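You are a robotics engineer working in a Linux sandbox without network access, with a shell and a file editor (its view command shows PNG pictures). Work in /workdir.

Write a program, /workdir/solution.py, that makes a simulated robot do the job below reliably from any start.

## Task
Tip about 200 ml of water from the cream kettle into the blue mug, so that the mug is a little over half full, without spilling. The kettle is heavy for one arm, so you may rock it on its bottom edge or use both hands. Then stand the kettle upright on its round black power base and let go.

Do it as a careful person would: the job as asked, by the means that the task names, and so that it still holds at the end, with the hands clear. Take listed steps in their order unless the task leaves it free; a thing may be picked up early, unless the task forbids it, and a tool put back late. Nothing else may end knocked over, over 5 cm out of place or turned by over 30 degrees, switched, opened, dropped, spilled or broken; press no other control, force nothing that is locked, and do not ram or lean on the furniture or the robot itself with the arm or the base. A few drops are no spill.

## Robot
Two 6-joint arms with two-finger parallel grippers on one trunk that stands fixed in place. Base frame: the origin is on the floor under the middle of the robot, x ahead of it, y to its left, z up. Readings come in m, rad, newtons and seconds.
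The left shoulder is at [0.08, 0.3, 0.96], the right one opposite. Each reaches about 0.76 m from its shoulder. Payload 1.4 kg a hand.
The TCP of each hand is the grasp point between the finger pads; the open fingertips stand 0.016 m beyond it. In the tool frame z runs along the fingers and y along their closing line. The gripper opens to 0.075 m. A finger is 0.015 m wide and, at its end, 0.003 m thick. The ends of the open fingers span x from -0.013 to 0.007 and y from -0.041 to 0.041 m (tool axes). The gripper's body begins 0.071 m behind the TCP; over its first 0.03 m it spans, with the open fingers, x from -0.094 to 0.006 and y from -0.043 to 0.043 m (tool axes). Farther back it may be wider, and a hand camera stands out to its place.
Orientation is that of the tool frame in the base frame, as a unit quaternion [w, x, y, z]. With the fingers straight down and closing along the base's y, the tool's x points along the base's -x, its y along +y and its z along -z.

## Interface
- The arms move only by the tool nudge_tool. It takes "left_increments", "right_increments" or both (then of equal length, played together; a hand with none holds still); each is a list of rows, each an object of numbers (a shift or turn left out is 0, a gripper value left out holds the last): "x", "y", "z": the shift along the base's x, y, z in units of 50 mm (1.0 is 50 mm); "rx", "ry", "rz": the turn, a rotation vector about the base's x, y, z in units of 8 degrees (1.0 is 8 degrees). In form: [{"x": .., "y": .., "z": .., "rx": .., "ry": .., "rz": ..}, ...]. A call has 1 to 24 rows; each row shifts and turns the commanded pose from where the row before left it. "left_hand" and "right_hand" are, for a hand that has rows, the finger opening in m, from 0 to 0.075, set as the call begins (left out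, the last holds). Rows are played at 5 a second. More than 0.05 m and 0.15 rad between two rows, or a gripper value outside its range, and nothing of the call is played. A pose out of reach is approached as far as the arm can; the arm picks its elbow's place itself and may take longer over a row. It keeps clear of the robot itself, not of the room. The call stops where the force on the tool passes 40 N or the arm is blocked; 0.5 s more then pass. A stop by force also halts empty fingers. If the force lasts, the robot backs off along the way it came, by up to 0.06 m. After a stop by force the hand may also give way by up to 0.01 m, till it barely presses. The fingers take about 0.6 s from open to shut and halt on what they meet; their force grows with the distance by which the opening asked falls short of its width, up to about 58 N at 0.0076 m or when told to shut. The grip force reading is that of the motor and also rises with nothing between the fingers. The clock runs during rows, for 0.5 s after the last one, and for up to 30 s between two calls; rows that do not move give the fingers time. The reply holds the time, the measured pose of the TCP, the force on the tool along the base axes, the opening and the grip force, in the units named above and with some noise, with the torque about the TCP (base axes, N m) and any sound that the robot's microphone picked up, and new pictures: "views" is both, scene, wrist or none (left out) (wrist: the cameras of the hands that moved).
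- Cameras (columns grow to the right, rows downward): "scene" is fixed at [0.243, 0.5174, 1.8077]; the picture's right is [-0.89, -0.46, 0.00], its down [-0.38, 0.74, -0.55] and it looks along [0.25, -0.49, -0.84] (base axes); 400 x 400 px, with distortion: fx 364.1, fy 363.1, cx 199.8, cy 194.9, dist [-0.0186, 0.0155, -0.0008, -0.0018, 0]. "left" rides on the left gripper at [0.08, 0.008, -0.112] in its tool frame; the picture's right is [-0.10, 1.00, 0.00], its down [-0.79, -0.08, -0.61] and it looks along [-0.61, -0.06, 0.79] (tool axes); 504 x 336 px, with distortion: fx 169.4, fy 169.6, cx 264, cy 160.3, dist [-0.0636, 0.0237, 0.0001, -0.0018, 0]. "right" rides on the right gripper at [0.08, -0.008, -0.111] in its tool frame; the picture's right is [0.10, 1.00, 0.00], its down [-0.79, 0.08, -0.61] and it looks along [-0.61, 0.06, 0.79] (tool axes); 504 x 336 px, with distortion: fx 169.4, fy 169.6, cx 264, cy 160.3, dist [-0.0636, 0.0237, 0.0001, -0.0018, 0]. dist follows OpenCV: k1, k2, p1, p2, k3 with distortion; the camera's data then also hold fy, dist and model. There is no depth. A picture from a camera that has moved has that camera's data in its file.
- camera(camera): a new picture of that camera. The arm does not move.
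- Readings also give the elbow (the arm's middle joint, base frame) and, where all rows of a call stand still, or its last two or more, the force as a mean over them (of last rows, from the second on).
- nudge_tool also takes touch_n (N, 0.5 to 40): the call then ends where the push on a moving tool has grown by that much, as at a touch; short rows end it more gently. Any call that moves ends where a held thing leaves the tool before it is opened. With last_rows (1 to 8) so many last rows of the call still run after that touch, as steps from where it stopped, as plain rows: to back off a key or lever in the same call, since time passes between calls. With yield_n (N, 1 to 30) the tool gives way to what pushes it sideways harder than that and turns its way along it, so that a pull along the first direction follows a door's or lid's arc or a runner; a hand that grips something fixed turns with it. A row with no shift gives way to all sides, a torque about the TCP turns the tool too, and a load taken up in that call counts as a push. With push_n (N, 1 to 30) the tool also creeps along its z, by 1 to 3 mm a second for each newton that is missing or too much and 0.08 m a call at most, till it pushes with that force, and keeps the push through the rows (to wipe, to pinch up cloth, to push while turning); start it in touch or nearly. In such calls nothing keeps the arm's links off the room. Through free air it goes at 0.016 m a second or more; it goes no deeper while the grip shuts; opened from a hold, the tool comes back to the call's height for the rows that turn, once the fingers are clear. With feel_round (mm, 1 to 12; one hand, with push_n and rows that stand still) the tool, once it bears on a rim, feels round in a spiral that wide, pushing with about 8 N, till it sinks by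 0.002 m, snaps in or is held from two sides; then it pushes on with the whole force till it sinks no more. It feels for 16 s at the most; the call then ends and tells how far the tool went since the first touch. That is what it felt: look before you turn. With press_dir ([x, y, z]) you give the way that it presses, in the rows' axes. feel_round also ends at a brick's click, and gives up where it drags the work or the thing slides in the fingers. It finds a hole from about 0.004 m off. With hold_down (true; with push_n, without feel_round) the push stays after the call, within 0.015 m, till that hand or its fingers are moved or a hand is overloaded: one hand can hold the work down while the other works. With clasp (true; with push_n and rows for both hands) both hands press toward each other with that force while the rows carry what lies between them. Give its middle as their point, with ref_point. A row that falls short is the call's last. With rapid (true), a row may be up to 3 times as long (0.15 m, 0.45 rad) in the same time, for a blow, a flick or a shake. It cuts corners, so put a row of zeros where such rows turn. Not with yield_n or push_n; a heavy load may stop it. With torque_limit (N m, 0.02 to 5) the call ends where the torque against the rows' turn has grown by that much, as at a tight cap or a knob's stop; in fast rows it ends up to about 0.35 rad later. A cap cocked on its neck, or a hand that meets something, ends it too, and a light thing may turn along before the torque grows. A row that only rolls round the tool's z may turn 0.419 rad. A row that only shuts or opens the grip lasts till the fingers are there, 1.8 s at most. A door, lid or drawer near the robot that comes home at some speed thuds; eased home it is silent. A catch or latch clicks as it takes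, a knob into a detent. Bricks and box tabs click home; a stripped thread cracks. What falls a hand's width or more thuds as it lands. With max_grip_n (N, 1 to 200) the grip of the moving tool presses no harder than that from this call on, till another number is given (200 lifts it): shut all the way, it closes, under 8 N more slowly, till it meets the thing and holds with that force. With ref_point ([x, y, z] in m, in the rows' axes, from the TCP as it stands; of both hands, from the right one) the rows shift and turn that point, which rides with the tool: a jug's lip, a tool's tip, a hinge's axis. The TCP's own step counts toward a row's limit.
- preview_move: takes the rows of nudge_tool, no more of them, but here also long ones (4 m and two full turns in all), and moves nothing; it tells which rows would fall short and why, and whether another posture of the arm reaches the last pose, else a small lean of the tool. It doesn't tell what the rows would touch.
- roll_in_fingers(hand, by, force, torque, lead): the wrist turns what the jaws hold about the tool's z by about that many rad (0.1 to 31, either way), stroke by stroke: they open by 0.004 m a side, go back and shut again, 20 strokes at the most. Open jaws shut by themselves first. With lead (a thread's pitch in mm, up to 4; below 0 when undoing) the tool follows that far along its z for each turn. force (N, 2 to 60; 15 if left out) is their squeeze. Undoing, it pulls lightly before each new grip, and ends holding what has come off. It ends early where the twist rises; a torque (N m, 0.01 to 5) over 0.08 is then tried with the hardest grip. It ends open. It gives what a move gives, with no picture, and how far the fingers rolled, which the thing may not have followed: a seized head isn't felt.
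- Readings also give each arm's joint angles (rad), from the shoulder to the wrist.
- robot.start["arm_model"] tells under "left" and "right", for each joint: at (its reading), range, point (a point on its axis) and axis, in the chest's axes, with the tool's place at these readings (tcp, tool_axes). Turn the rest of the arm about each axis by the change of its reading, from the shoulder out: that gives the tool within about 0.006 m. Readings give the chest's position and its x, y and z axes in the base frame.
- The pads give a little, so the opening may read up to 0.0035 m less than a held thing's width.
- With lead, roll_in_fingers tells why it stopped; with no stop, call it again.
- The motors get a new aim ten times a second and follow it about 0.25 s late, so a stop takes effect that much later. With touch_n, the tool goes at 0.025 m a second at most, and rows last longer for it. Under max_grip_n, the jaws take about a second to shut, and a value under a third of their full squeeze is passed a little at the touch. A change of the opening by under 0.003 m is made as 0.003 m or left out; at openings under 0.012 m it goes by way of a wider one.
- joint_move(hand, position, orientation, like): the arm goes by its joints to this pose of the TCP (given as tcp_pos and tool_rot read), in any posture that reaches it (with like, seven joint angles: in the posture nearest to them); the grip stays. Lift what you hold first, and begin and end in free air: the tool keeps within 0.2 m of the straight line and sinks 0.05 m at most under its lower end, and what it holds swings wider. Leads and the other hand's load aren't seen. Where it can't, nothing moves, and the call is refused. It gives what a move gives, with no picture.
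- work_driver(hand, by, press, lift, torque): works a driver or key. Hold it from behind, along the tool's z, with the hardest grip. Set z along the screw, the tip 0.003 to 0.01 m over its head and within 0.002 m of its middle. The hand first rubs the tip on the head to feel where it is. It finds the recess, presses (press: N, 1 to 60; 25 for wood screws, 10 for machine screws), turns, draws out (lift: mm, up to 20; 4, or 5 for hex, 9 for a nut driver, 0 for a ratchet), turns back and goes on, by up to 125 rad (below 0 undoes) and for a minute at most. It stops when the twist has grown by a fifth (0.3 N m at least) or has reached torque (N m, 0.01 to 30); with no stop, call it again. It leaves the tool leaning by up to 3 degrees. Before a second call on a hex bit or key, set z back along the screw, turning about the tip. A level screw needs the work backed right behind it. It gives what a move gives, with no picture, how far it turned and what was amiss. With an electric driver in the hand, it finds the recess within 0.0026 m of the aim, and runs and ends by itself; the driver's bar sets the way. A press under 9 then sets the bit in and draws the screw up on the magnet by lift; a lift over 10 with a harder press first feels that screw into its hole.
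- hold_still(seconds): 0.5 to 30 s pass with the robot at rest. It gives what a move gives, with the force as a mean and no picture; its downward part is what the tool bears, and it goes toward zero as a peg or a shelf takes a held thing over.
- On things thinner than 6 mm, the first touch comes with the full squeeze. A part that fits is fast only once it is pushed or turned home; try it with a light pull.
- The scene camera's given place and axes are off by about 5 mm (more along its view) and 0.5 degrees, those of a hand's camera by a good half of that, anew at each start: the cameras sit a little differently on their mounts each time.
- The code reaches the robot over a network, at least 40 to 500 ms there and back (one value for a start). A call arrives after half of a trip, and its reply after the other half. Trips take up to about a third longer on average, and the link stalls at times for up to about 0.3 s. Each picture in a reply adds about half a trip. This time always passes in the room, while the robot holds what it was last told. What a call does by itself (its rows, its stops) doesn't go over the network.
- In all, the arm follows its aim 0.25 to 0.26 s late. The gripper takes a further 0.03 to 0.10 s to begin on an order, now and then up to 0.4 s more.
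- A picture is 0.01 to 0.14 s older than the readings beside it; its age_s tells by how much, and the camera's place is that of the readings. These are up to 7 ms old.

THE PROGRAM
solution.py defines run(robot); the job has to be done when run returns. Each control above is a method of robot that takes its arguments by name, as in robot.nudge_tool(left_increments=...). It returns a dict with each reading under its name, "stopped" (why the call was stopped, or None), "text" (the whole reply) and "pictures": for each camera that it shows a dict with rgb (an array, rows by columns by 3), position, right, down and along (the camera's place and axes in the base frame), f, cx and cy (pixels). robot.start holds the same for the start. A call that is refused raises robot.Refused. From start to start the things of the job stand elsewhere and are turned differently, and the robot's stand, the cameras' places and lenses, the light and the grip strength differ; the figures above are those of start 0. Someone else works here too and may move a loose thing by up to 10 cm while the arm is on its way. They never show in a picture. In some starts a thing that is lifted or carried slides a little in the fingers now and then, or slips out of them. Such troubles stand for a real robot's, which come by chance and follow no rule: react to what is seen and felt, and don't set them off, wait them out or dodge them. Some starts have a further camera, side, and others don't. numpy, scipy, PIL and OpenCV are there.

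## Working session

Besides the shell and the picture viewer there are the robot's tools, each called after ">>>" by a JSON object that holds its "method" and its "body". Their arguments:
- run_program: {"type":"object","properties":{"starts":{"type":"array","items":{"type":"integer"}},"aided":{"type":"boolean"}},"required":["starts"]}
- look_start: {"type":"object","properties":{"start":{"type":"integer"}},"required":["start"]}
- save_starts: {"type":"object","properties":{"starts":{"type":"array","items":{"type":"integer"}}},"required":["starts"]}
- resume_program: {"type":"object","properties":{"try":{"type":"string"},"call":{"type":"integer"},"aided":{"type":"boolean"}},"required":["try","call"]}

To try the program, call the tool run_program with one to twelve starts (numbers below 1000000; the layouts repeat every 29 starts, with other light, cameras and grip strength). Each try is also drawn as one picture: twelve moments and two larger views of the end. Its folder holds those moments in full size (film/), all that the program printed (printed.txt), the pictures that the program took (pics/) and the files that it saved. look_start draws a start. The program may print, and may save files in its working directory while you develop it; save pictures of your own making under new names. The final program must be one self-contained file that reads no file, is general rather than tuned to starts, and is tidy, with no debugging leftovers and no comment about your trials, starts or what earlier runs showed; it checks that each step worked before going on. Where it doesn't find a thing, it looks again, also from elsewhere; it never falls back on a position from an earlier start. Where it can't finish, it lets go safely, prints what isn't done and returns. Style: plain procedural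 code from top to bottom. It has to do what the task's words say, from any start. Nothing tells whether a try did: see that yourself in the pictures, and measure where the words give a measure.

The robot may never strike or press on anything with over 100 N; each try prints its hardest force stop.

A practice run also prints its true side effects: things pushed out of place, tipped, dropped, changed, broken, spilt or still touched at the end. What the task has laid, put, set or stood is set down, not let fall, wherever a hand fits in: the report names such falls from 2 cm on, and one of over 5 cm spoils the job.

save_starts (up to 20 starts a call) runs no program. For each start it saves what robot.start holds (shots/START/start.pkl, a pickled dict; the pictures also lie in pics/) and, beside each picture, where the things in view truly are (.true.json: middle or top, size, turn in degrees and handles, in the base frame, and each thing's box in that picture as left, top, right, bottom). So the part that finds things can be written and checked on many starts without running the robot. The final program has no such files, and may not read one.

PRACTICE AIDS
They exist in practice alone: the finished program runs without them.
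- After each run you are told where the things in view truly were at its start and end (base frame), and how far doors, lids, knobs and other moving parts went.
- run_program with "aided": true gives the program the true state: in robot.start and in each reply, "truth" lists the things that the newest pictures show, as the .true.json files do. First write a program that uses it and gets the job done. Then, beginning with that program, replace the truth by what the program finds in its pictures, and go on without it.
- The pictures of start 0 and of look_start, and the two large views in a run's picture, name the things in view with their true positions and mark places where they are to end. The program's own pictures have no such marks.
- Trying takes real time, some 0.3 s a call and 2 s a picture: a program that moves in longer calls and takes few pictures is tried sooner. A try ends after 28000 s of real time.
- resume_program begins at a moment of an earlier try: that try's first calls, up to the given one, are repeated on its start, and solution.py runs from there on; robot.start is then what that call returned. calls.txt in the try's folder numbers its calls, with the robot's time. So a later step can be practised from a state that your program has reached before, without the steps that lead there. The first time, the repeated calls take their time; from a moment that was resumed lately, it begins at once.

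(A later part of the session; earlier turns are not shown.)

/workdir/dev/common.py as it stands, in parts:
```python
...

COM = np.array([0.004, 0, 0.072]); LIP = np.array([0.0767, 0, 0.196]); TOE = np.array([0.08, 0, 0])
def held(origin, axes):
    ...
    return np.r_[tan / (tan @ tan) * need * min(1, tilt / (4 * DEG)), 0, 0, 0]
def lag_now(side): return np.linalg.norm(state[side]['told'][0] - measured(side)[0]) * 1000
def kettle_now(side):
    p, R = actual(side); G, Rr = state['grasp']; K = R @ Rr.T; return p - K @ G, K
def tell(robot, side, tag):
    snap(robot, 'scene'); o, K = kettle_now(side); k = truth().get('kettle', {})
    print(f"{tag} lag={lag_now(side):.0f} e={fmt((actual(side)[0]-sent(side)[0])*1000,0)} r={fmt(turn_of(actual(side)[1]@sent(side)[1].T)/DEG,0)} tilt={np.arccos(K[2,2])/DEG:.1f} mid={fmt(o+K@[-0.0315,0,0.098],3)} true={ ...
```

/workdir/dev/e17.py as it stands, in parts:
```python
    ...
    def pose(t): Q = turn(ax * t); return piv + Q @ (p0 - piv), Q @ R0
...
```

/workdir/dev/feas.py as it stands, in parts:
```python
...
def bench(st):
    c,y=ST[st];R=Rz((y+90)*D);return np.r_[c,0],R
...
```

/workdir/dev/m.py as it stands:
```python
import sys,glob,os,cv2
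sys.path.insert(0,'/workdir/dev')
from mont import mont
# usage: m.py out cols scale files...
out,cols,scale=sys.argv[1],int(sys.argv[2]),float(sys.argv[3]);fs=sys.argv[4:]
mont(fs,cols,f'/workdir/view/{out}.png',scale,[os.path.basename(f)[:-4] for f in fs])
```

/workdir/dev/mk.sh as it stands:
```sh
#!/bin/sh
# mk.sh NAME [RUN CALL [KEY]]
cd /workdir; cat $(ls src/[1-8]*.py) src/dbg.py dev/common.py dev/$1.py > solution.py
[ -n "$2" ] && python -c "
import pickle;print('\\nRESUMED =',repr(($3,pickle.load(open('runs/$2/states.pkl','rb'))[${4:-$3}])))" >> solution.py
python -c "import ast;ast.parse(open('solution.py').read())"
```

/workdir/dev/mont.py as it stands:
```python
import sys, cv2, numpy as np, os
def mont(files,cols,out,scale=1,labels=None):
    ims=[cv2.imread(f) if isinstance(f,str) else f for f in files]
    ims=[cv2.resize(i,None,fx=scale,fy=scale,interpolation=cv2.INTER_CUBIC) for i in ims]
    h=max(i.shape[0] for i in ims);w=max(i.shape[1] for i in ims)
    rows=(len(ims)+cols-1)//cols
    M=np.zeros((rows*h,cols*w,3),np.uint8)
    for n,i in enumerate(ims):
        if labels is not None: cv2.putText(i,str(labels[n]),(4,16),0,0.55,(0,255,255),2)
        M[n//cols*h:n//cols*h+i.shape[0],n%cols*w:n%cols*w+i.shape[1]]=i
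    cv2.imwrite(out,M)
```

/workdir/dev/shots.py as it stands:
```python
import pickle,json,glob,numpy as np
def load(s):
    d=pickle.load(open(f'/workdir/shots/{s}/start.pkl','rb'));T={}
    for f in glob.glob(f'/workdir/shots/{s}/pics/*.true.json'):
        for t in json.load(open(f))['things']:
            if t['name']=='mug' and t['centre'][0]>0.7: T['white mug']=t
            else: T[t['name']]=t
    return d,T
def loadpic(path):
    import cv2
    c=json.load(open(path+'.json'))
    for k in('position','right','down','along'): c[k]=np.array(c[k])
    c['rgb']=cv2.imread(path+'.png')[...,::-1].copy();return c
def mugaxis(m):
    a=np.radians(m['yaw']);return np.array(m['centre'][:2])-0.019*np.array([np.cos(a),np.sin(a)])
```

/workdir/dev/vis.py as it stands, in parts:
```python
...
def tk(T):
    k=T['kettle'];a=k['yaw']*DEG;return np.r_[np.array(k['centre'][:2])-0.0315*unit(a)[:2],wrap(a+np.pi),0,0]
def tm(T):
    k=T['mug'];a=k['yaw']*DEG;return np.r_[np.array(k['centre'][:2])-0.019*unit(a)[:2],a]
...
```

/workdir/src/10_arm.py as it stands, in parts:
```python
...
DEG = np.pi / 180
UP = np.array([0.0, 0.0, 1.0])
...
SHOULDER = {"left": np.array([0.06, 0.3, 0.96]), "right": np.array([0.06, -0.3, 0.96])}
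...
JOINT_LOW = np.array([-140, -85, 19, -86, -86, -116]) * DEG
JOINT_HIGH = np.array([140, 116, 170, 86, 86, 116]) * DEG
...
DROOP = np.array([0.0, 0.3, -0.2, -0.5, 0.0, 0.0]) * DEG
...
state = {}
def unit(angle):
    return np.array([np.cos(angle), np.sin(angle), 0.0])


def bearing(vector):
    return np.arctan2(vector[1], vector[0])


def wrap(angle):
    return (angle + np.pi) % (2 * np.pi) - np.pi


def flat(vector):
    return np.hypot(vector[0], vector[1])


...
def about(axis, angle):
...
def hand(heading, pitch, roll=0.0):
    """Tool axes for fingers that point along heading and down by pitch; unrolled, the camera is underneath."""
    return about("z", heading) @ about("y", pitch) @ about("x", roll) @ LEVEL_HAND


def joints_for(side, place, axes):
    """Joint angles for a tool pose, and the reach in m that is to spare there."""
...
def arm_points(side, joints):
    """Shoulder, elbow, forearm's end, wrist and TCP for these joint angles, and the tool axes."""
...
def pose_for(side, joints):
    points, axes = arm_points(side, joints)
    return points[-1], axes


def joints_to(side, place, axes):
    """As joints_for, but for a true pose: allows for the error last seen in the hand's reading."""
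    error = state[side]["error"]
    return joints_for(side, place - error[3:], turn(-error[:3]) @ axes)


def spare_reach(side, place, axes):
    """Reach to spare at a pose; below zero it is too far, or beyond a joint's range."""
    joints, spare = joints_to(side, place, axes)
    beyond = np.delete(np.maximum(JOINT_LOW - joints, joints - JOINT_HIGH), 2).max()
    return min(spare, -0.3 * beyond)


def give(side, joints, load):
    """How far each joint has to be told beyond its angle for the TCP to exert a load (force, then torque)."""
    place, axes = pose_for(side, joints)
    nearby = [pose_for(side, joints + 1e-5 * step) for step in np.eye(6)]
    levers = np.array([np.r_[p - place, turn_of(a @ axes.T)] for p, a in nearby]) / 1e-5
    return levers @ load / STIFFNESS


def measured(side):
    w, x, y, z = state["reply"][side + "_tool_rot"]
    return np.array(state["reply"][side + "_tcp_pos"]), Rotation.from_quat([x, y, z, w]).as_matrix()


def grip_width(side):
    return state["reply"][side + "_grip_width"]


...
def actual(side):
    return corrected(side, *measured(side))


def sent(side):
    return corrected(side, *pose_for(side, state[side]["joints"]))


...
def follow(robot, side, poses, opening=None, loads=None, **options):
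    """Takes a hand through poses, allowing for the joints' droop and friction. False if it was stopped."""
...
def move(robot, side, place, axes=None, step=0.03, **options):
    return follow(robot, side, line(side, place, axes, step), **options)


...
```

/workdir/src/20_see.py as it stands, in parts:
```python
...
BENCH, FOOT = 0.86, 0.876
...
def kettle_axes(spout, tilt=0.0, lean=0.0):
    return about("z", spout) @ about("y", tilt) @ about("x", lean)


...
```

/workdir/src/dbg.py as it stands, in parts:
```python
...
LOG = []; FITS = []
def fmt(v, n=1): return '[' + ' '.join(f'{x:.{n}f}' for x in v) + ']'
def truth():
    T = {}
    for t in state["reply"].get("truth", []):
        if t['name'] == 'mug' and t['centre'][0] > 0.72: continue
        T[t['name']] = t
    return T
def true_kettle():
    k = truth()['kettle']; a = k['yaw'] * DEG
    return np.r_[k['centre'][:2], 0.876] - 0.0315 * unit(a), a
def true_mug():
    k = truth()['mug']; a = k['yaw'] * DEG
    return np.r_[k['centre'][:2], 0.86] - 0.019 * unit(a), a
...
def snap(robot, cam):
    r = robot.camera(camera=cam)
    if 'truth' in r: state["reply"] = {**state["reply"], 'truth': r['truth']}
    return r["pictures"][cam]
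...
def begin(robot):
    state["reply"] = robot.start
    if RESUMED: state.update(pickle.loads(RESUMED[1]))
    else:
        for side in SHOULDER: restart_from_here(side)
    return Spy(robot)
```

```bash
cd /workdir; python - <<'E'
import sys; sys.path.insert(0,'dev')
from shots import *
for s in (6,4):
    d,T=load(s)
    print(sorted(k for k in T if 'ukulele ' not in k))
    for k in T:
        if 'kettle' in k: print(T[k])
import pickle
st=pickle.load(open('runs/033_start6/states.pkl','rb'))
for n in (28,36):
    r=pickle.loads(st[n])['reply']
    print({k:v for k,v in r.items() if k not in('truth','text')})
    for t in r.get('truth',[]):
        if 'kettle' in t['name']: print(t)
    print(r['text'])
E
cat dev/watch.py; cat runs/033_start6/calls.txt | tail -20
```

```text
['bench tuner', 'cleaning sponge', 'foam windscreen', 'hand microphone', 'kettle', 'kettle base', 'mug', 'ukulele']
{'name': 'kettle', 'centre': [0.76, 0.087, 0.974], 'size': [0.219, 0.156, 0.196], 'yaw': -90.0, 'tilt': 0, 'foot_top_z': [0.876, 1.072], 'handles': [[0.76, -0.007, 0.989]], 'box': [135, 283, 222, 340]}
{'name': 'kettle base', 'centre': [0.76, 0.118, 0.871], 'size': [0.179, 0.179, 0.023], 'yaw': -90.0, 'tilt': 0, 'foot_top_z': [0.86, 0.883], 'box': [166, 272, 199, 295]}
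['bench tuner', 'cleaning sponge', 'kettle', 'kettle base', 'kettle switch', 'mug', 'picks drawer', 'plug', 'tap head', 'ukulele']
{'name': 'kettle', 'centre': [0.794, 0.068, 0.974], 'size': [0.219, 0.156, 0.196], 'yaw': -45.0, 'tilt': 0, 'foot_top_z': [0.876, 1.072], 'handles': [[0.861, 0.002, 0.989]], 'box': [173, 282, 224, 339]}
{'name': 'kettle base', 'centre': [0.772, 0.091, 0.871], 'size': [0.179, 0.179, 0.023], 'yaw': -45.0, 'tilt': 0, 'foot_top_z': [0.86, 0.883], 'box': [179, 273, 203, 292]}
{'name': 'kettle switch', 'centre': [0.743, -0.017, 0.898], 'handles': [[0.742, -0.022, 0.902]], 'moves': 'turns', 'axis': [0.97, -0.26, 0.0], 'pivot': [0.753, 0.021, 0.898], 'now': 0.0, 'shut_open': [0.0, 14.0], 'box': [163, 294, 182, 299]}
{'stopped': None, 'clock': 45.5, 'left_tcp_pos': [0.3744, 0.0937, 1.2161], 'left_tool_rot': [-0.452, -0.246, -0.562, 0.648], 'left_force': [6.0, -2.6, -12.4], 'left_moment': [-0.22, 1.04, 0.24], 'left_grip_width': 0.022, 'left_gripper_force': 59.5, 'left_joint angles': [0.113, -0.063, 0.0, 2.112, -1.173, 0.398, 1.204], 'left_elbow': [0.0628, 0.3, 1.2231], 'right_tcp_pos': [0.3626, -0.3007, 1.1257], 'right_tool_rot': [0.353, 0.002, 0.936, -0.001], 'right_force': [0.1, -0.5, -0.6], 'right_moment': [0.01, 0.06, 0.02], 'right_grip_width': 0.0752, 'right_gripper_force': 0.1, 'right_joint angles': [-0.002, -0.248, 0.0, 1.566, 1.103, 1.574, 0.003], 'right_elbow': [0.0149, -0.2999, 1.216], "left joints allow a turn about the tool's z of": [2.967, -0.873], 'chest position': [0.0001, -0.0, 0.9601], 'chest axes': [[1.0, 0.0, -0.0002], [0.0, 1.0, -0.0001], [0.0002, 0.0001, 1.0]]}
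{'name': 'kettle', 'centre': [0.445, 0.095, 1.133], 'size': [0.219, 0.156, 0.196], 'yaw': 175.0, 'tilt': 29, 'foot_top_z': [0.992, 1.274], 'handles': [[0.37, 0.101, 1.191]]}
{'name': 'kettle base', 'centre': [0.744, 0.103, 0.871], 'size': [0.179, 0.179, 0.023], 'yaw': -107.0, 'tilt': 0, 'foot_top_z': [0.86, 0.883]}
{'name': 'kettle lid', 'centre': [0.517, 0.085, 1.207], 'handles': [[0.543, 0.083, 1.22]], 'moves': 'turns', 'axis': [-0.1, -0.99, -0.03], 'pivot': [0.467, 0.09, 1.235], 'now': -0.0, 'shut_open': [0.0, 82.0]}
{'name': 'kettle switch', 'centre': [0.397, 0.199, 1.081], 'handles': [[0.397, 0.203, 1.086]], 'moves': 'turns', 'axis': [-0.8, -0.43, 0.41], 'pivot': [0.41, 0.163, 1.07], 'now': -0.0, 'shut_open': [0.0, 14.0]}
clock: 45.5
left_tcp_pos: [0.3744, 0.0937, 1.2161]
left_tool_rot: [-0.452, -0.246, -0.562, 0.648]
left_force: [6.0, -2.6, -12.4]
left_moment: [-0.22, 1.04, 0.24]
left_grip_width: 0.022
left_gripper_force: 59.5
left_joint angles: [0.113, -0.063, 0.0, 2.112, -1.173, 0.398, 1.204]
left_elbow: [0.0628, 0.3, 1.2231]
right_tcp_pos: [0.3626, -0.3007, 1.1257]
right_tool_rot: [0.353, 0.002, 0.936, -0.001]
right_force: [0.1, -0.5, -0.6]
right_moment: [0.01, 0.06, 0.02]
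right_grip_width: 0.0752
right_gripper_force: 0.1
right_joint angles: [-0.002, -0.248, 0.0, 1.566, 1.103, 1.574, 0.003]
right_elbow: [0.0149, -0.2999, 1.216]
left joints allow a turn about the tool's z of: [2.967, -0.873]
chest position: [0.0001, -0.0, 0.9601]
chest axes: [[1.0, 0.0, -0.0002], [0.0, 1.0, -0.0001], [0.0002, 0.0001, 1.0]]
{'stopped': None, 'clock': 52.2, 'left_tcp_pos': [0.3633, 0.094, 1.2118], 'left_tool_rot': [-0.281, -0.091, -0.646, 0.704], 'left_force': [-5.8, -0.7, -18.3], 'left_moment': [-0.12, 0.18, 0.12], 'left_grip_width': 0.022, 'left_gripper_force': 58.7, 'left_joint angles': [0.112, -0.127, 0.0, 2.11, -0.826, 0.382, 1.438], 'left_elbow': [0.046, 0.3019, 1.2221], 'right_tcp_pos': [0.3628, -0.3006, 1.1259], 'right_tool_rot': [0.353, 0.002, 0.936, -0.001], 'right_force': [0.5, -0.1, -0.3], 'right_moment': [0.0, 0.03, -0.05], 'right_grip_width': 0.0752, 'right_gripper_force': 0.1, 'right_joint angles': [-0.002, -0.248, 0.0, 1.566, 1.103, 1.574, 0.003], 'right_elbow': [0.0149, -0.2999, 1.216], "left joints allow a turn about the tool's z of": [3.316, -0.524], 'chest position': [-0.0, -0.0, 0.9601], 'chest axes': [[1.0, 0.0, -0.0002], [0.0, 1.0, 0.0], [0.0002, 0.0, 1.0]]}
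{'name': 'kettle', 'centre': [0.391, 0.093, 1.108], 'size': [0.219, 0.156, 0.196], 'yaw': 168.0, 'tilt': 57, 'foot_top_z': [0.959, 1.256], 'handles': [[0.353, 0.102, 1.194]]}
{'name': 'kettle base', 'centre': [0.744, 0.103, 0.871], 'size': [0.179, 0.179, 0.023], 'yaw': -107.0, 'tilt': 0, 'foot_top_z': [0.86, 0.883]}
{'name': 'kettle lid', 'centre': [0.489, 0.079, 1.14], 'handles': [[0.518, 0.075, 1.139]], 'moves': 'turns', 'axis': [-0.15, -0.99, 0.04], 'pivot': [0.458, 0.086, 1.188], 'now': -0.0, 'shut_open': [0.0, 82.0]}
{'name': 'kettle switch', 'centre': [0.329, 0.199, 1.082], 'handles': [[0.332, 0.203, 1.086]], 'moves': 'turns', 'axis': [-0.54, -0.39, 0.74], 'pivot': [0.334, 0.163, 1.067], 'now': -0.0, 'shut_open': [0.0, 14.0]}
clock: 52.2
left_tcp_pos: [0.3633, 0.094, 1.2118]
left_tool_rot: [-0.281, -0.091, -0.646, 0.704]
left_force: [-5.8, -0.7, -18.3]
left_moment: [-0.12, 0.18, 0.12]
left_grip_width: 0.022
left_gripper_force: 58.7
left_joint angles: [0.112, -0.127, 0.0, 2.11, -0.826, 0.382, 1.438]
left_elbow: [0.046, 0.3019, 1.2221]
right_tcp_pos: [0.3628, -0.3006, 1.1259]
right_tool_rot: [0.353, 0.002, 0.936, -0.001]
right_force: [0.5, -0.1, -0.3]
right_moment: [0.0, 0.03, -0.05]
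right_grip_width: 0.0752
right_gripper_force: 0.1
right_joint angles: [-0.002, -0.248, 0.0, 1.566, 1.103, 1.574, 0.003]
right_elbow: [0.0149, -0.2999, 1.216]
left joints allow a turn about the tool's z of: [3.316, -0.524]
chest position: [-0.0, -0.0, 0.9601]
chest axes: [[1.0, 0.0, -0.0002], [0.0, 1.0, 0.0], [0.0002, 0.0, 1.0]]
exec(open('/workdir/dev/vis.py').read())
import itertools
state['right']={'error':np.zeros(6)}
CAM=np.array([0.08,-0.008,-0.111]);CA=np.array([[0.10,1,0],[-0.79,0.08,-0.61],[-0.61,0.06,0.79]])
HANDPTS=np.array([[x,y,z] for x,y,z in [(0,0,0.016),(0,0.03,-0.04),(0,-0.03,-0.04),(-0.09,0.045,-0.06),(-0.09,-0.045,-0.06),(0.01,0.045,-0.06),(0.01,-0.045,-0.06),(0.095,0,-0.11),(-0.09,0,-0.15),(0,0,-0.2)]])
def sweep(c,phi):
    pts=np.vstack([ring(0.062,0.2,12),ring(0.07,0.1,12),[[0.078,0,0.196],[0.013,0,0.23],[-0.11,0,0.18]]]);P=np.array([0.075,0,0])
    return np.vstack([c+(P+(pts-P)@about('y',t*DEG).T)@about('z',phi).T for t in range(0,63,6)])
def ev(c,phi,az,dist,el,dh,pit,roll):
    m=c+0.25*unit(phi);m[2]=BENCH;h=bearing(m-SHOULDER['right'])
    eye=m+0.07*UP+dist*(-np.cos(el*DEG)*unit(h+az*DEG)+np.sin(el*DEG)*UP);R=hand(h+dh*DEG,pit*DEG,roll*DEG);p=eye-R@CAM
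    sp=spare_reach('right',p,R);H=p+HANDPTS@R.T
    cl=np.linalg.norm(H[:,None]-sweep(c,phi)[None],axis=2).min()
    pic=dict(position=eye,right=R@CA[0],down=R@CA[1],along=R@CA[2],f=169,cx=258,cy=164,dist=[-0.06,0.024,0,0,0])
    u=project(pic,m+np.vstack([ring(0.04,0.095,12),ring(0.04,0,12)]));marg=min(u.min(),504-u[:,0].max(),336-u[:,1].max())
    F=project(pic,p+np.array([[0,0,0.016],[0,0.012,-0.01],[0,-0.012,-0.01],[0,0.035,-0.05],[0,-0.035,-0.05],[0,0.05,-0.06],[0,-0.05,-0.06]])@R.T);fm=np.linalg.norm(F[:,None]-u[None],axis=2).min()
    P=np.array([0.075,0,0]);k=project(pic,c+(P+(np.vstack([ring(0.06,0.196,12),ring(0.08,0,12)])-P)@about('y',45*DEG).T)@about('z',phi).T);kv=((k>0)&(k<[504,336])).all(1).mean()
    return sp,cl,H[:,2].min(),marg,fm,kv
CASES=[(np.array([0.711,0.16,FOOT]),-129*DEG),(np.array([0.711,0.01,FOOT]),-129*DEG),(np.array([0.745,0.165,FOOT]),-129*DEG),(np.array([0.745,0.161,FOOT]),-110*DEG),(np.array([0.745,0.091,FOOT]),-110*DEG)]
if __name__=='__main__':
  out=[]
  for az,dh,pit,roll in itertools.product((-20,0,20,40),(-40,-20,0,20),(10,20,30,40),(-112,-90,-60,60,90,112)):
    r=np.array([ev(c,phi,az,0.22,60,dh,pit,roll) for c,phi in CASES]).min(0)
    out.append((min(r[0]/0.01,r[1]/0.04,(r[2]-1.0)/0.04,r[3]/25,r[4]/20),az,dh,pit,roll,r))
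  out.sort(key=lambda o:-o[0])
  for o in out[:14]: print(round(o[0],2),*o[1:])
17 27.9 s nudge_tool
18 29.6 s nudge_tool
19 31.6 s nudge_tool
20 31.8 s camera
21 33.4 s nudge_tool
22 35.2 s nudge_tool
23 37.1 s nudge_tool
24 37.3 s camera
25 40.2 s nudge_tool
26 40.4 s camera
27 45.5 s nudge_tool
28 45.7 s camera
29 47.0 s nudge_tool
30 47.2 s camera
31 48.8 s nudge_tool
32 48.9 s camera
33 50.5 s nudge_tool
34 50.6 s camera
35 52.2 s nudge_tool
36 52.3 s camera
```

View /workdir/runs/033_start6/film.png

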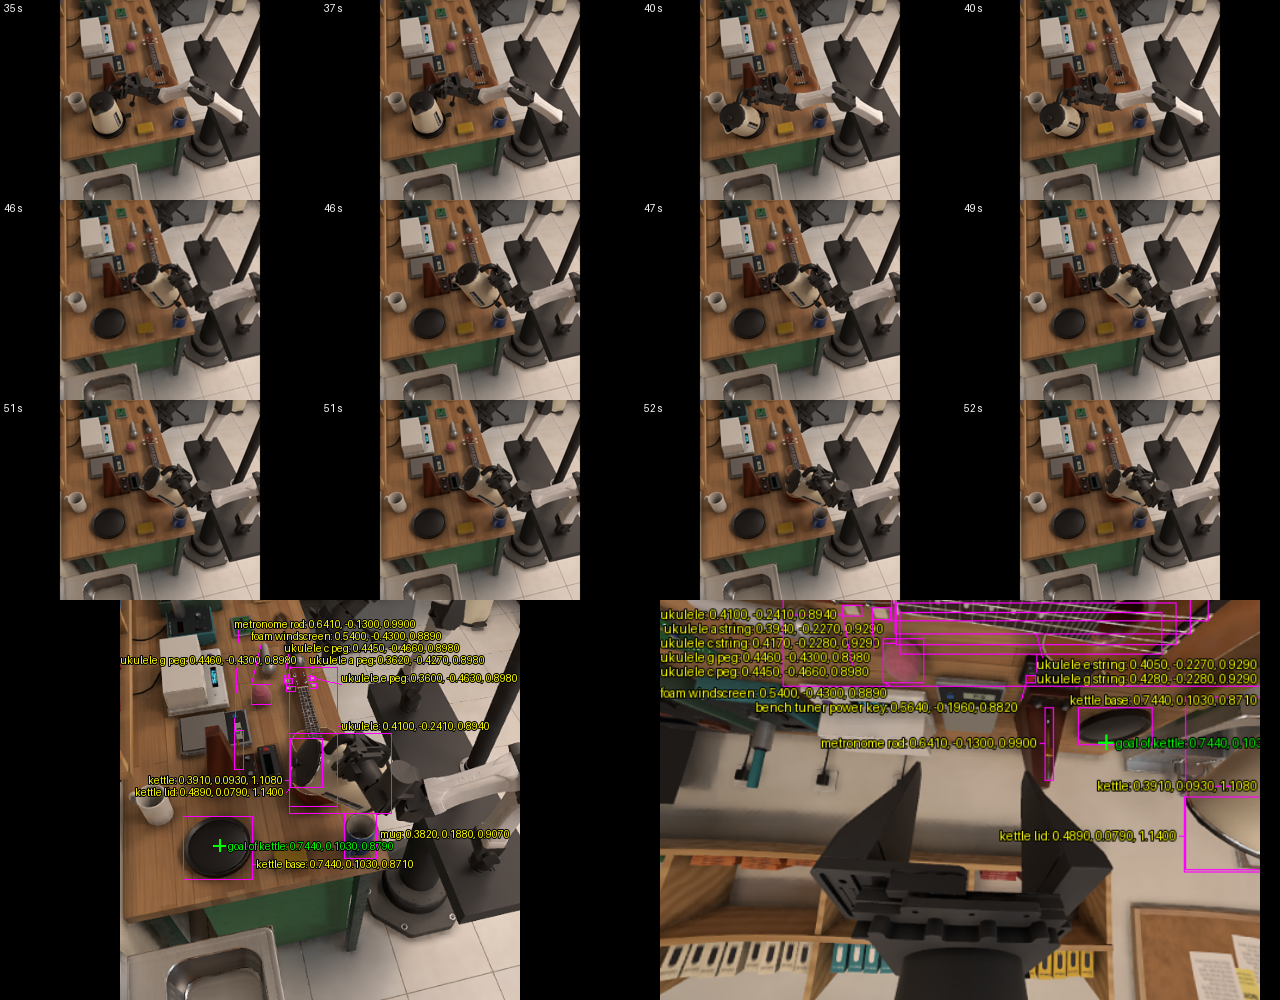

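```bash
cd /workdir; cat > src/30_plan.py <<'E'


# Places on the kettle, in its own axes, and its weight with the water in N.
TOE, LIP = np.array([0.08, 0, 0]), np.array([0.0767, 0, 0.196])
BAR, KNOB = np.array([-0.1225, 0, 0.14]), np.array([0.013, 0, 0.212])
MIDDLE_OF_MASS, WEIGHT = np.array([0.004, 0, 0.072]), 14.5

# Balls (x, y, z, radius) that cover a hand in its tool axes and the kettle in its own.
HAND_BALLS = np.array([[-0.003, 0, 0, 0.02], [-0.025, 0, -0.035, 0.04], [-0.044, 0, -0.09, 0.062],
                       [-0.044, 0, -0.15, 0.05], [0.07, 0, -0.115, 0.035], [0.025, 0, -0.13, 0.03]])
KETTLE_BALLS = np.array([[0, 0, 0.04, 0.09], [0, 0, 0.11, 0.08], [0, 0, 0.175, 0.07], [0.06, 0, 0.185, 0.025],
                         [-0.11, 0, 0.06, 0.035], [-0.11, 0, 0.15, 0.04]])
CAMERA_PLACE = {"left": np.array([0.08, 0.008, -0.112]), "right": np.array([0.08, -0.008, -0.111])}
OTHER = {"left": "right", "right": "left"}


def kettle_with(local, point, spout, tilt):
    """The kettle's origin and axes when a place on it is at point."""
    axes = kettle_axes(spout, tilt)
    return point - axes @ local, axes


def hand_on(origin, axes):
    """The hand's pose that goes with a pose of the held kettle."""
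    place, tool = state["grasp"]
    return origin + axes @ place, axes @ tool


def held_kettle(side):
    place, tool = state["grasp"]
    point, axes = actual(side)
    axes = axes @ tool.T
    return point - axes @ place, axes


def carrying_load(origin, axes, weight=WEIGHT):
    lever = axes @ (MIDDLE_OF_MASS - state["grasp"][0])
    return np.r_[weight * UP, np.cross(lever, weight * UP)]


def sag(side, origin, axes):
    """How far the hand hangs from its command when it carries the kettle in this pose."""
    joints = joints_to(side, *hand_on(origin, axes))[0]
    extra = give(side, joints, carrying_load(origin, axes))
    return np.linalg.norm(pose_for(side, joints + extra + DROOP)[0] - pose_for(side, joints)[0])


def placed(balls, origin, axes):
    return np.c_[origin + balls[:, :3] @ axes.T, balls[:, 3]]


def arm_balls(side, place, axes):
    points = arm_points(side, joints_for(side, place, axes)[0])[0]
    links = np.vstack([np.linspace(a, b, 5) for a, b in zip(points[:3], points[1:4])])
    return np.vstack([placed(HAND_BALLS, place, axes), np.c_[links, np.full(len(links), 0.045)]])


def gap(first, second):
    return (np.linalg.norm(first[:, None, :3] - second[None, :, :3], axis=2) - first[:, None, 3] - second[None, :, 3]).min()


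def pouring_pose(mug, spout, tilt):
    """The lip is over the mug's near half, as low as it can be with the foot clear of what lies on the bench."""
    drop = (kettle_axes(spout, tilt) @ (LIP - TOE))[2]
    lip = np.r_[mug[:2], max(BENCH + 0.125, BENCH + 0.085 + drop)] - 0.012 * unit(spout)
    return kettle_with(LIP, lip, spout, tilt)


def pouring_cost(side, mug, spout):
    """Low where the arm sags little, has room to move and is far from its wrist's limits."""
    worst = 0
    for tilt in np.array([45, 65, 85]) * DEG:
        kettle = pouring_pose(mug, spout, tilt)
        joints, spare = joints_to(side, *hand_on(*kettle))
        room = np.minimum(joints - JOINT_LOW, JOINT_HIGH - joints).min()
        balls = placed(KETTLE_BALLS, *kettle)
        worst = max(worst, sag(side, *kettle) + 0.15 * max(abs(joints[4]) - 60 * DEG, 0) + 0.5 * max(12 * DEG - room, 0)
                    + 2 * max(0.03 - spare, 0) + max(0.13 - (balls[:, 0] - balls[:, 3]).min(), 0))
    return worst


def pouring_way(side, mug):
    """The best bearing for the spout, and its cost."""
    spouts = bearing(np.r_[mug[:2], 0] - SHOULDER[side]) + np.arange(-20, 121, 4) * DEG
    costs = [pouring_cost(side, mug, spout) for spout in spouts]
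    return spouts[np.argmin(costs)], min(costs)


def watching_pose(side, mug, spout):
    """A pose from which this hand's camera looks into the mug and at the lip, clear of the kettle and the other arm."""
    sweep = [pouring_pose(mug, spout, tilt * DEG) for tilt in (45, 65, 85)]
    busy = np.vstack([np.vstack([placed(KETTLE_BALLS, *pose), arm_balls(OTHER[side], *hand_on(*pose))]) for pose in sweep])
    rim = np.r_[mug[:2], BENCH + 0.095]
    random, best = np.random.default_rng(0), (-np.inf, None)
    centre, width = np.r_[bearing(rim - SHOULDER[side]) + np.pi, 0.85, 0.22, 0, 0.6, 0], np.array([1.2, 0.15, 0.03, 0.6, 0.4, 1.3])
    for trial in range(2400):
        around, elevation, distance, heading, pitch, roll = choice = centre + width * random.standard_normal(6)
        eye = rim + distance * (np.cos(elevation) * unit(around) + np.sin(elevation) * UP)
        axes = hand(bearing(rim - SHOULDER[side]) + heading, pitch, roll)
        place = eye - axes @ CAMERA_PLACE[side]
        sight = (rim - eye) @ axes / distance
        upward, sideways = np.arctan2(sight[0], sight[2]) + 37.7 * DEG, np.arcsin(sight[1])
        balls = arm_balls(side, place, axes)
        lowest = (balls[:6, 2] - balls[:6, 3]).min()
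        score = (10 * min(spare_reach(side, place, axes) - 0.02, 0) + 20 * min(gap(balls, busy) - 0.05, 0)
                 + 20 * min(lowest - BENCH - 0.13, 0) + 20 * min(gap(balls, np.r_[rim, 0.06][None]) - 0.04, 0)
                 - 3 * abs(distance - 0.17) - abs(elevation - 48 * DEG) - 0.3 * abs(abs(wrap(around - spout)) - 80 * DEG)
                 - 2 * abs(upward - 24 * DEG) - 0.5 * max(abs(sideways) - 15 * DEG, 0) - 2 * max(abs(sideways) - 30 * DEG, 0))
        if score > best[0]:
            best, kept = (score, (place, axes)), choice
        if trial >= 1000 and trial % 200 == 0:
            centre, width = kept, 0.6 * width
    state["dbg"] = (best[0], kept)
    return best[1]
E
cat > dev/plan.py <<'E'
exec(open('/workdir/dev/vis.py').read().replace('[12]*','[1-3]*'))
import time
for s in SHOULDER: state[s]={'error':np.zeros(6)}
state['grasp']=(BAR,hand(-85*DEG,-5*DEG))
if __name__=='__main__':
  for s in range(29):
    d,T=load(s); m=tm(T); k=tk(T); out=f'{s:2d} K{k[:2].round(2)} M{m[:2].round(2)} '
    for side in (('left','right') if k[1]<0.08 else ('left',)):
        phi,c=pouring_way(side,m); P=pouring_pose(m,phi,75*DEG); j=joints_to(side,*hand_on(*P))[0]
        t=time.time(); p,R=watching_pose(OTHER[side],m,phi); sc,ch=state['dbg']
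        out+=f'\n    {side[0]} d={flat(m-SHOULDER[side]):.2f} phi={phi/DEG:.0f} cost={c*1000:.0f} sag45/75={sag(side,*pouring_pose(m,phi,45*DEG))*1000:.0f}/{sag(side,*P)*1000:.0f} j={(j/DEG).round()} | watch {sc:.2f} az={wrap(ch[0]-phi)/DEG:.0f} el={ch[1]/DEG:.0f} d={ch[2]:.2f} hpr={(ch[3:]/DEG).round()}'
    print(out.replace('\n','',1))
  print(time.time()-t)
E
python dev/plan.py
```

```text
 0 K[0.77 0.16] M[ 0.45 -0.07]     l d=0.54 phi=-7 cost=73 sag45/75=73/61 j=[-30.   6. 101. -10. -60. -68.] | watch -0.29 az=-82 el=51 d=0.24 hpr=[ 55.  33. 144.]
 1 K[0.77 0.09] M[ 0.42 -0.13]     l d=0.56 phi=-14 cost=76 sag45/75=76/65 j=[-38.  10.  96.  -9. -60. -69.] | watch -0.58 az=-102 el=40 d=0.26 hpr=[34. 65. 49.]
 2 K[0.77 0.09] M[ 0.44 -0.12]     l d=0.56 phi=-12 cost=77 sag45/75=77/66 j=[-36.  11.  95.  -9. -60. -69.] | watch -0.64 az=-119 el=44 d=0.26 hpr=[24. 75. 67.]
 3 K[0.77 0.09] M[ 0.4  -0.15]     l d=0.56 phi=-17 cost=77 sag45/75=77/66 j=[-41.  11.  95.  -9. -60. -69.] | watch -0.47 az=-79 el=39 d=0.23 hpr=[38. 67. 30.]
 4 K[0.77 0.09] M[ 0.5  -0.07]     l d=0.58 phi=-4 cost=79 sag45/75=79/69 j=[-29.  14.  91.  -9. -59. -69.] | watch -0.45 az=-99 el=45 d=0.23 hpr=[ 49.  27. 126.]
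 5 K[0.77 0.09] M[ 0.51 -0.12]     l d=0.61 phi=-7 cost=85 sag45/75=85/75 j=[-33.  22.  81.  -6. -58. -69.] | watch -0.51 az=-100 el=45 d=0.23 hpr=[ 50.  27. 122.]
 6 K[0.76 0.12] M[0.37 0.17]     l d=0.33 phi=18 cost=80 sag45/75=51/35 j=[  2. -40. 133.   7. -68. -66.] | watch -0.32 az=-95 el=48 d=0.24 hpr=[ 42.  26. 132.]
 7 K[0.77 0.16] M[ 0.46 -0.03]     l d=0.51 phi=-3 cost=69 sag45/75=69/57 j=[-26.   1. 106. -10. -61. -68.] | watch -0.33 az=-90 el=46 d=0.24 hpr=[ 51.  26. 128.]
 8 K[0.77 0.16] M[ 0.47 -0.09]     l d=0.57 phi=-8 cost=77 sag45/75=77/67 j=[-32.  12.  94.  -9. -59. -69.] | watch -0.31 az=-84 el=51 d=0.24 hpr=[ 55.  33. 144.]
 9 K[0.77 0.09] M[ 0.51 -0.15]     l d=0.64 phi=-9 cost=90 sag45/75=90/81 j=[-35.  28.  72.  -4. -58. -69.] | watch -0.52 az=-101 el=46 d=0.22 hpr=[ 52.  32. 123.]
10 K[0.76 0.02] M[0.44 0.1 ]     l d=0.43 phi=8 cost=65 sag45/75=57/45 j=[-11. -17. 121.  -6. -65. -67.] | watch -0.32 az=-94 el=49 d=0.24 hpr=[ 45.  28. 135.]
    r d=0.55 phi=82 cost=74 sag45/75=74/63 j=[ 59.   8.  99. -10. -60. -68.] | watch -0.33 az=67 el=45 d=0.24 hpr=[ -30.   56. -120.]
11 K[0.81 0.12] M[0.42 0.21]     l d=0.37 phi=26 cost=58 sag45/75=58/41 j=[  6. -32. 130.   0. -64. -67.] | watch -0.46 az=-107 el=50 d=0.25 hpr=[ 33.  28. 142.]
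12 K[0.77 0.09] M[ 0.53 -0.13]     l d=0.64 phi=-7 cost=91 sag45/75=91/81 j=[-33.  30.  70.  -3. -58. -69.] | watch -0.57 az=-105 el=44 d=0.23 hpr=[ 48.  27. 122.]
13 K[0.76 0.12] M[0.39 0.17]     l d=0.36 phi=20 cost=60 sag45/75=56/39 j=[  1. -35. 131.   2. -65. -67.] | watch -0.35 az=-100 el=48 d=0.25 hpr=[ 41.  27. 138.]
14 K[0.76 0.07] M[0.4  0.13]     l d=0.38 phi=14 cost=59 sag45/75=59/42 j=[ -7. -31. 129.  -1. -63. -68.] | watch -0.32 az=-94 el=49 d=0.24 hpr=[ 45.  28. 135.]
    r d=0.55 phi=88 cost=75 sag45/75=75/63 j=[ 64.   8.  99. -10. -60. -68.] | watch -0.36 az=61 el=47 d=0.25 hpr=[-21.  65. -81.]
15 K[0.76 0.07] M[0.41 0.11]     l d=0.39 phi=11 cost=61 sag45/75=61/44 j=[-10. -27. 128.  -3. -62. -68.] | watch -0.40 az=-94 el=52 d=0.22 hpr=[ 35.  24. 131.]
    r d=0.54 phi=86 cost=73 sag45/75=73/61 j=[ 63.   6. 101. -10. -60. -68.] | watch -0.34 az=61 el=47 d=0.24 hpr=[-24.  64. -90.]
16 K[0.77 0.09] M[ 0.51 -0.12]     l d=0.61 phi=-7 cost=86 sag45/75=86/76 j=[-33.  23.  80.  -6. -58. -69.] | watch -0.51 az=-100 el=45 d=0.23 hpr=[ 50.  27. 122.]
17 K[ 0.76 -0.03] M[ 0.46 -0.04]     l d=0.53 phi=-4 cost=71 sag45/75=71/59 j=[-27.   3. 104. -10. -61. -68.] | watch -0.34 az=-91 el=46 d=0.24 hpr=[ 51.  26. 128.]
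    r d=0.48 phi=69 cost=65 sag45/75=64/52 j=[ 48.  -6. 113.  -9. -63. -68.] | watch -0.33 az=67 el=46 d=0.24 hpr=[ -30.   53. -119.]
18 K[0.76 0.07] M[0.42 0.14]     l d=0.39 phi=15 cost=61 sag45/75=61/44 j=[ -7. -28. 128.  -3. -62. -68.] | watch -0.34 az=-97 el=48 d=0.25 hpr=[ 43.  28. 138.]
    r d=0.56 phi=87 cost=77 sag45/75=77/66 j=[ 63.  11.  95.  -9. -60. -69.] | watch -0.32 az=64 el=48 d=0.25 hpr=[ -31.   54. -122.]
19 K[0.77 0.09] M[ 0.51 -0.16]     l d=0.65 phi=-10 cost=92 sag45/75=92/82 j=[-36.  30.  69.  -3. -58. -69.] | watch -0.53 az=-101 el=46 d=0.22 hpr=[ 52.  32. 123.]
20 K[0.76 0.02] M[0.44 0.11]     l d=0.43 phi=9 cost=65 sag45/75=56/44 j=[ -9. -18. 122.  -6. -66. -67.] | watch -0.32 az=-95 el=48 d=0.25 hpr=[ 43.  28. 139.]
    r d=0.56 phi=83 cost=76 sag45/75=76/65 j=[ 59.  10.  96.  -9. -60. -69.] | watch -0.32 az=68 el=46 d=0.24 hpr=[ -31.   52. -128.]
21 K[ 0.76 -0.03] M[ 0.42 -0.02]     l d=0.48 phi=-6 cost=65 sag45/75=65/53 j=[-27.  -5. 112.  -9. -62. -68.] | watch -0.25 az=-81 el=50 d=0.24 hpr=[ 54.  31. 137.]
    r d=0.45 phi=74 cost=65 sag45/75=60/48 j=[ 54. -12. 118.  -8. -64. -67.] | watch -0.34 az=61 el=47 d=0.25 hpr=[-23.  64. -88.]
22 K[0.77 0.09] M[ 0.46 -0.15]     l d=0.60 phi=-12 cost=83 sag45/75=83/73 j=[-37.  20.  84.  -7. -59. -69.] | watch -0.59 az=-107 el=35 d=0.24 hpr=[52. 56. 81.]
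23 K[ 0.76 -0.03] M[ 0.45 -0.01]     l d=0.50 phi=-2 cost=67 sag45/75=67/55 j=[-24.  -3. 110. -10. -62. -68.] | watch -0.33 az=-89 el=46 d=0.24 hpr=[ 51.  26. 128.]
    r d=0.49 phi=73 cost=66 sag45/75=66/54 j=[ 51.  -4. 111. -10. -62. -68.] | watch -0.33 az=68 el=45 d=0.24 hpr=[ -29.   54. -123.]
24 K[0.77 0.09] M[ 0.56 -0.13]     l d=0.66 phi=-1 cost=102 sag45/75=102/91 j=[-32.  33.  65.  -2. -52. -70.] | watch -0.46 az=-106 el=49 d=0.23 hpr=[ 43.  21. 131.]
25 K[0.77 0.09] M[ 0.51 -0.08]     l d=0.59 phi=-4 cost=82 sag45/75=82/71 j=[-29.  18.  87.  -8. -59. -69.] | watch -0.47 az=-100 el=45 d=0.24 hpr=[ 50.  27. 125.]
26 K[0.76 0.07] M[0.46 0.1 ]     l d=0.45 phi=10 cost=65 sag45/75=59/47 j=[-10. -14. 119.  -7. -64. -67.] | watch -0.34 az=-97 el=48 d=0.25 hpr=[ 43.  28. 138.]
    r d=0.57 phi=81 cost=77 sag45/75=77/67 j=[ 57.  12.  94.  -9. -59. -69.] | watch -0.28 az=61 el=48 d=0.23 hpr=[ -40.   59. -117.]
27 K[ 0.76 -0.03] M[0.42 0.03]     l d=0.45 phi=-1 cost=65 sag45/75=59/47 j=[-20. -14. 119.  -7. -64. -67.] | watch -0.34 az=-83 el=48 d=0.21 hpr=[ 50.  26. 121.]
    r d=0.49 phi=79 cost=66 sag45/75=65/53 j=[ 58.  -5. 112. -10. -62. -68.] | watch -0.33 az=61 el=47 d=0.24 hpr=[ -26.   59. -102.]
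28 K[0.77 0.09] M[ 0.47 -0.15]     l d=0.60 phi=-12 cost=84 sag45/75=84/74 j=[-37.  20.  84.  -7. -58. -69.] | watch -0.61 az=-108 el=36 d=0.23 hpr=[52. 55. 83.]
0.7696270942687988
```

```bash
cd /workdir; python - <<'E'
import pickle,glob,json,numpy as np
acc={}
import sys; sys.path.insert(0,'dev')
from shots import *
Ts=[load(s)[1] for s in range(40)]
for f in glob.glob('runs/03*/log.pkl'):
    for e in pickle.load(open(f,'rb')): Ts.append({t['name']:t for t in e[4].get('truth',[])})
for T in Ts:
    k=T.get('kettle')
    if not k or k['tilt']: continue
    a=np.radians(k['yaw']+180);R=np.array([[np.cos(a),-np.sin(a),0],[np.sin(a),np.cos(a),0],[0,0,1]])
    o=np.array(k['centre'])-R@[-0.0315,0,0.098]
    for n in ('kettle','kettle lid','kettle switch'):
        if n in T and abs(T[n].get('now',0))<0.3:
            for key in ('centre','handles','pivot'):
                if key in T[n]: acc.setdefault((n,key),[]).append(R.T@(np.array(T[n][key]).reshape(-1)[:3]-o))
for k,v in acc.items(): print(k,np.mean(v,0).round(4),np.std(v,0).round(4),len(v))
E
```

```text
('kettle', 'centre') [-0.0315 -0.      0.098 ] [0. 0. 0.] 50
('kettle', 'handles') [-0.1255 -0.0003  0.113 ] [0.0002 0.0004 0.    ] 50
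('kettle lid', 'centre') [-0.0037 -0.0006  0.199 ] [0.0003 0.0003 0.    ] 15
('kettle lid', 'handles') [1.26e-02 1.00e-04 2.22e-01] [0.0003 0.0004 0.    ] 15
('kettle lid', 'pivot') [-0.0617 -0.0003  0.199 ] [0.0002 0.0004 0.    ] 15
('kettle switch', 'centre') [-0.0555  0.0963  0.022 ] [0.0003 0.0003 0.    ] 33
('kettle switch', 'handles') [-0.0584  0.1006  0.026 ] [0.0003 0.0002 0.    ] 33
('kettle switch', 'pivot') [-0.036   0.0625  0.022 ] [0.0004 0.0004 0.    ] 33
```

```bash
cd /workdir; python - <<'E'
s=open('src/dbg.py').read()
s=s.replace("def true_mug():","""def true_pose():
    T = truth(); A, B = [], []
    for n, key, p in (('kettle', 'centre', (-0.0315, 0, 0.098)), ('kettle', 'handles', (-0.1255, 0, 0.113)), ('kettle lid', 'pivot', (-0.0617, 0, 0.199)),
                      ('kettle lid', 'centre', (-0.0037, -0.0005, 0.199)), ('kettle switch', 'pivot', (-0.036, 0.0625, 0.022)), ('kettle switch', 'centre', (-0.0555, 0.0963, 0.022))):
        if n in T and (key == 'pivot' or abs(T[n].get('now', 0)) < 0.5): A.append(p); B.append(np.reshape(T[n][key], -1))
    if len(A) < 2: return None
    if len(A) == 2:
        k = T['kettle']; K = kettle_axes((k['yaw'] + 180) * DEG, k['tilt'] * DEG); return B[0] - K @ A[0], K
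    A, B = np.array(A), np.array(B); K = Rotation.align_vectors(B - B.mean(0), A - A.mean(0))[0].as_matrix()
    return B.mean(0) - K @ A.mean(0), K
def angles(K):
    y = K[:, 1]; sp = bearing(y) - np.pi / 2; M = about('z', -sp) @ K
    return np.array([wrap(sp), np.arctan2(M[0, 2], M[0, 0]), np.arcsin(y[2])]) / DEG
def true_mug():""")
open('src/dbg.py','w').write(s)
s=open('dev/common.py').read()
i=s.index("COM = np.array")
s=s[:i]+'''
def lag_now(side): return np.linalg.norm(state[side]['told'][0] - measured(side)[0]) * 1000
def tell(robot, side, tag, cam='scene'):
    pic = snap(robot, cam); o, K = held_kettle(side); t = true_pose(); j = joints_for(side, *measured(side))[0]
    s = f"{tag} #{robot.n} lag={lag_now(side):.0f} e={fmt((actual(side)[0]-sent(side)[0])*1000,0)} dj={fmt((j-state[side]['joints'])/DEG)} ang={fmt(angles(K))} w={grip_width(side)*1000:.1f}"
    if t: s += f" true ang={fmt(angles(t[1]))} dlip={fmt((t[0]+t[1]@LIP-o-K@LIP)*1000,0)} dtoe={fmt((t[0]+t[1]@TOE-o-K@TOE)*1000,0)}"
    LOG.append((tag, side, sent(side), state[side]['told'], {k: v for k, v in state['reply'].items() if k != 'pictures'}, t, state.get('grasp'), state[side]['error'])); pickle.dump(LOG, open('log.pkl', 'wb'))
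    print(s); return pic
def rock_load(origin, axes, tilt, W=14.5):
    p = hand_on(origin, axes)[0]; piv = origin + axes @ TOE; ax = axes[:, 1]
    need = -np.cross(origin + axes @ MIDDLE_OF_MASS - piv, -W * UP) @ ax
    tan = np.cross(ax, p - piv)
    return np.r_[tan / (tan @ tan) * need * min(1, tilt / (4 * DEG)), 0, 0, 0]
'''
open('dev/common.py','w').write(s)
E
cat > dev/e21.py <<'E'
def carry(robot, side, poses, loads=None):
    return follow(robot, side, [hand_on(*x) for x in poses], loads=loads or [carrying_load(*x) for x in poses])
def run(robot):
    robot = begin(robot); snap(robot, 'scene'); side = 'left'
    c, a = true_kettle(); phi = a + np.pi; K0 = kettle_axes(phi); p0, R0 = actual(side)
    state['grasp'] = (K0.T @ (p0 - c), K0.T @ R0); piv = c + K0 @ TOE; state['rock'] = (piv, phi); G = state['grasp'][0]
    mug = np.r_[true_mug()[0][:2], true_mug()[1]]; spout, cost = pouring_way(side, mug); state['pour'] = (mug, spout); print('G', G, 'spout', spout / DEG, cost)
    t = 20 * DEG
    T = np.linspace(0, t, 9)[1:]; P = [kettle_with(TOE, piv, phi, x) for x in T]
    carry(robot, side, P, [rock_load(*x, t) for x, t in zip(P, T)]); tell(robot, side, 'rocked')
    start = hand_on(*P[-1])[0]; goal = hand_on(*pouring_pose(mug, spout, 45 * DEG))[0] + 0.06 * UP
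    P, L = [], []; L0 = rock_load(*kettle_with(TOE, piv, phi, t), t)
    for k in range(1, 23):
        s = np.clip((k - 6) / 15, 0, 1); s = s * s * (3 - 2 * s); up = np.interp(k, [2, 7, 14], [0, 0.25, 1])
        P.append(kettle_with(G, start + (goal - start) * [s, s, up], phi + (spout - phi) * s, t + (45 * DEG - t) * s)); w = min(k / 4, 1)
        L.append(w * carrying_load(*P[-1]) + (1 - w) * L0)
    ok = carry(robot, side, P, L); tell(robot, side, 'hop')
    if not ok: return
    p, R = watching_pose('right', mug, spout); print(state['dbg'])
    move(robot, 'right', p, R, opening=0.0); tell(robot, side, 'watch', 'right')
    carry(robot, side, [pouring_pose(mug, spout, x * DEG) for x in (47, 49, 51, 53, 55)]); tell(robot, side, 't55'); snap(robot, 'right')
    carry(robot, side, [pouring_pose(mug, spout, x * DEG) for x in (57, 59, 61, 63)]); tell(robot, side, 't63'); snap(robot, 'right')
E
sh dev/mk.sh e21 031_start6 23
```

```text
(no output)
```

>>> {"method": "resume_program", "body": {"try": "031_start6", "call": 23, "aided": true}}

```text
start 6: the program ran to its end; ended at 56 s after 14 calls; force stops 0; side effects: kettle tipped; kettle is still touched; picture: runs/036_start6/film.png
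truly, at the start (base frame, m): kettle middle [0.76, 0.087, 0.974], turned -90.0 degrees; mug middle [0.382, 0.188, 0.907], turned 48.0 degrees; kettle base middle [0.76, 0.118, 0.871], turned -90.0 degrees; ukulele a string middle [0.394, -0.227, 0.929], slid to -0.0 (shut 0.0, open 0.003); ukulele e string middle [0.405, -0.227, 0.929], slid to -0.0 (shut 0.0, open 0.003); ukulele c string middle [0.417, -0.228, 0.929], slid to -0.0 (shut 0.0, open 0.003); ukulele a peg middle [0.362, -0.427, 0.898], turned to 0.0 degrees (shut -180.0, open 180.0); ukulele g string middle [0.428, -0.228, 0.929], slid to -0.0 (shut 0.0, open 0.003); ukulele e peg middle [0.36, -0.463, 0.898], turned to 0.0 degrees (shut -180.0, open 180.0); ukulele g peg middle [0.446, -0.43, 0.898], turned to -0.0 degrees (shut -180.0, open 180.0); cleaning sponge middle [0.56, 0.18, 0.875]; ukulele middle [0.41, -0.241, 0.894], turned 178.0 degrees; ukulele c peg middle [0.445, -0.466, 0.898], turned to -0.0 degrees (shut -180.0, open 180.0); foam windscreen middle [0.54, -0.43, 0.889]; bench tuner middle [0.56, -0.15, 0.87], turned -90.0 degrees; hand microphone middle [0.39, -0.629, 0.884], turned 95.0 degrees
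truly, at the end (base frame, m): kettle middle [0.247, 0.132, 1.063], turned -171.0 degrees; mug middle [0.382, 0.188, 0.907], turned 48.0 degrees; kettle base middle [0.744, 0.104, 0.871], turned -106.0 degrees; kettle lid middle [0.347, 0.162, 1.079], turned to -0.0 degrees (shut 0.0, open 82.0); cleaning sponge middle [0.56, 0.18, 0.875]; ukulele middle [0.41, -0.241, 0.894], turned 178.0 degrees; metronome run knob middle [0.622, -0.1, 0.896], turned to 0.0 degrees (shut 0.0, open 90.0); metronome rod middle [0.641, -0.13, 0.99], turned to -0.0 degrees (shut -30.0, open 30.0); bench tuner middle [0.56, -0.15, 0.87], turned -90.0 degrees; metronome tempo knob middle [0.622, -0.16, 0.896], turned to 135.0 degrees (shut 0.0, open 270.0); metronome middle [0.678, -0.13, 0.965], turned -90.0 degrees
truly, parts that move: ukulele a string slides from 0 (shut) to 3 (open) mm: -0 at the start, -0 to -0 on the way, -0 at the end; ukulele e string slides from 0 (shut) to 3 (open) mm: -0 at the start, -0 to -0 on the way, -0 at the end; ukulele c string slides from 0 (shut) to 3 (open) mm: -0 at the start, -0 to -0 on the way, -0 at the end; ukulele a peg turns from -180 (shut) to 180 (open) degrees: 0 at the start, 0 to 0 on the way, 0 at the end; ukulele g string slides from 0 (shut) to 3 (open) mm: -0 at the start, -0 to -0 on the way, -0 at the end; ukulele e peg turns from -180 (shut) to 180 (open) degrees: 0 at the start, 0 to 0 on the way, 0 at the end; ukulele g peg turns from -180 (shut) to 180 (open) degrees: -0 at the start, -0 to -0 on the way, -0 at the end; ukulele c peg turns from -180 (shut) to 180 (open) degrees: -0 at the start, -0 to -0 on the way, -0 at the end
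G [-0.117 -0.003  0.143] spout 13.815523015925036 0.08239491336474247
rocked #26 lag=38 e=[3 2 -4] dj=[0.1 2.2 0.7 -6.6 0.5 1.3] ang=[62.5 18.3 -3.6] w=22.0 true ang=[62.5 17.5 0.2] dlip=[-1 -2 -2] dtoe=[-10 6 -4]
hop #29 lag=65 e=[10 -0 -20] dj=[-1.8 -2.2 4.6 1.0 5.9 -3.1] ang=[17.8 51.5 -0.4] w=22.0 true ang=[15.7 49.0 -1.2] dlip=[18 -7 -1] dtoe=[22 -1 -8]
(np.float64(-0.2949966054176464), array([4.912, 0.843, 0.239, 0.737, 0.482, 2.351]))
watch #31 lag=66 e=[10 -0 -20] dj=[-1.9 -2.2 4.5 1.4 6.1 -2.9] ang=[17.9 51.5 -0.3] w=22.0 true ang=[15.7 48.9 -1.0] dlip=[18 -7 -1] dtoe=[23 -1 -7]
t55 #33 lag=69 e=[15 1 -23] dj=[-1.5 -1.4 4.4 1.7 6.7 -2.6] ang=[19.2 62.1 -0.1] w=22.0 true ang=[16.8 59.7 -1.8] dlip=[21 -9 -3] dtoe=[24 -4 -10]
t63 #36 lag=59 e=[13 1 -16] dj=[-0.9 -1.4 4.1 0.1 6.3 -3.4] ang=[19.3 69.1 -0.9] w=22.0 true ang=[16.5 66.2 -3.6] dlip=[24 -10 -3] dtoe=[26 -5 -12]
```

```bash
cd /workdir; ls runs/036_start6/pics/*.png; python dev/m.py a 2 1.4 runs/036_start6/pics/*right.png $(ls runs/036_start6/pics/*scene.png | tail -1)
```

```text
runs/036_start6/pics/032_scene.png
runs/036_start6/pics/034_scene.png
runs/036_start6/pics/038_scene.png
runs/036_start6/pics/040_right.png
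runs/036_start6/pics/043_scene.png
runs/036_start6/pics/044_right.png
runs/036_start6/pics/046_scene.png
runs/036_start6/pics/047_right.png
```

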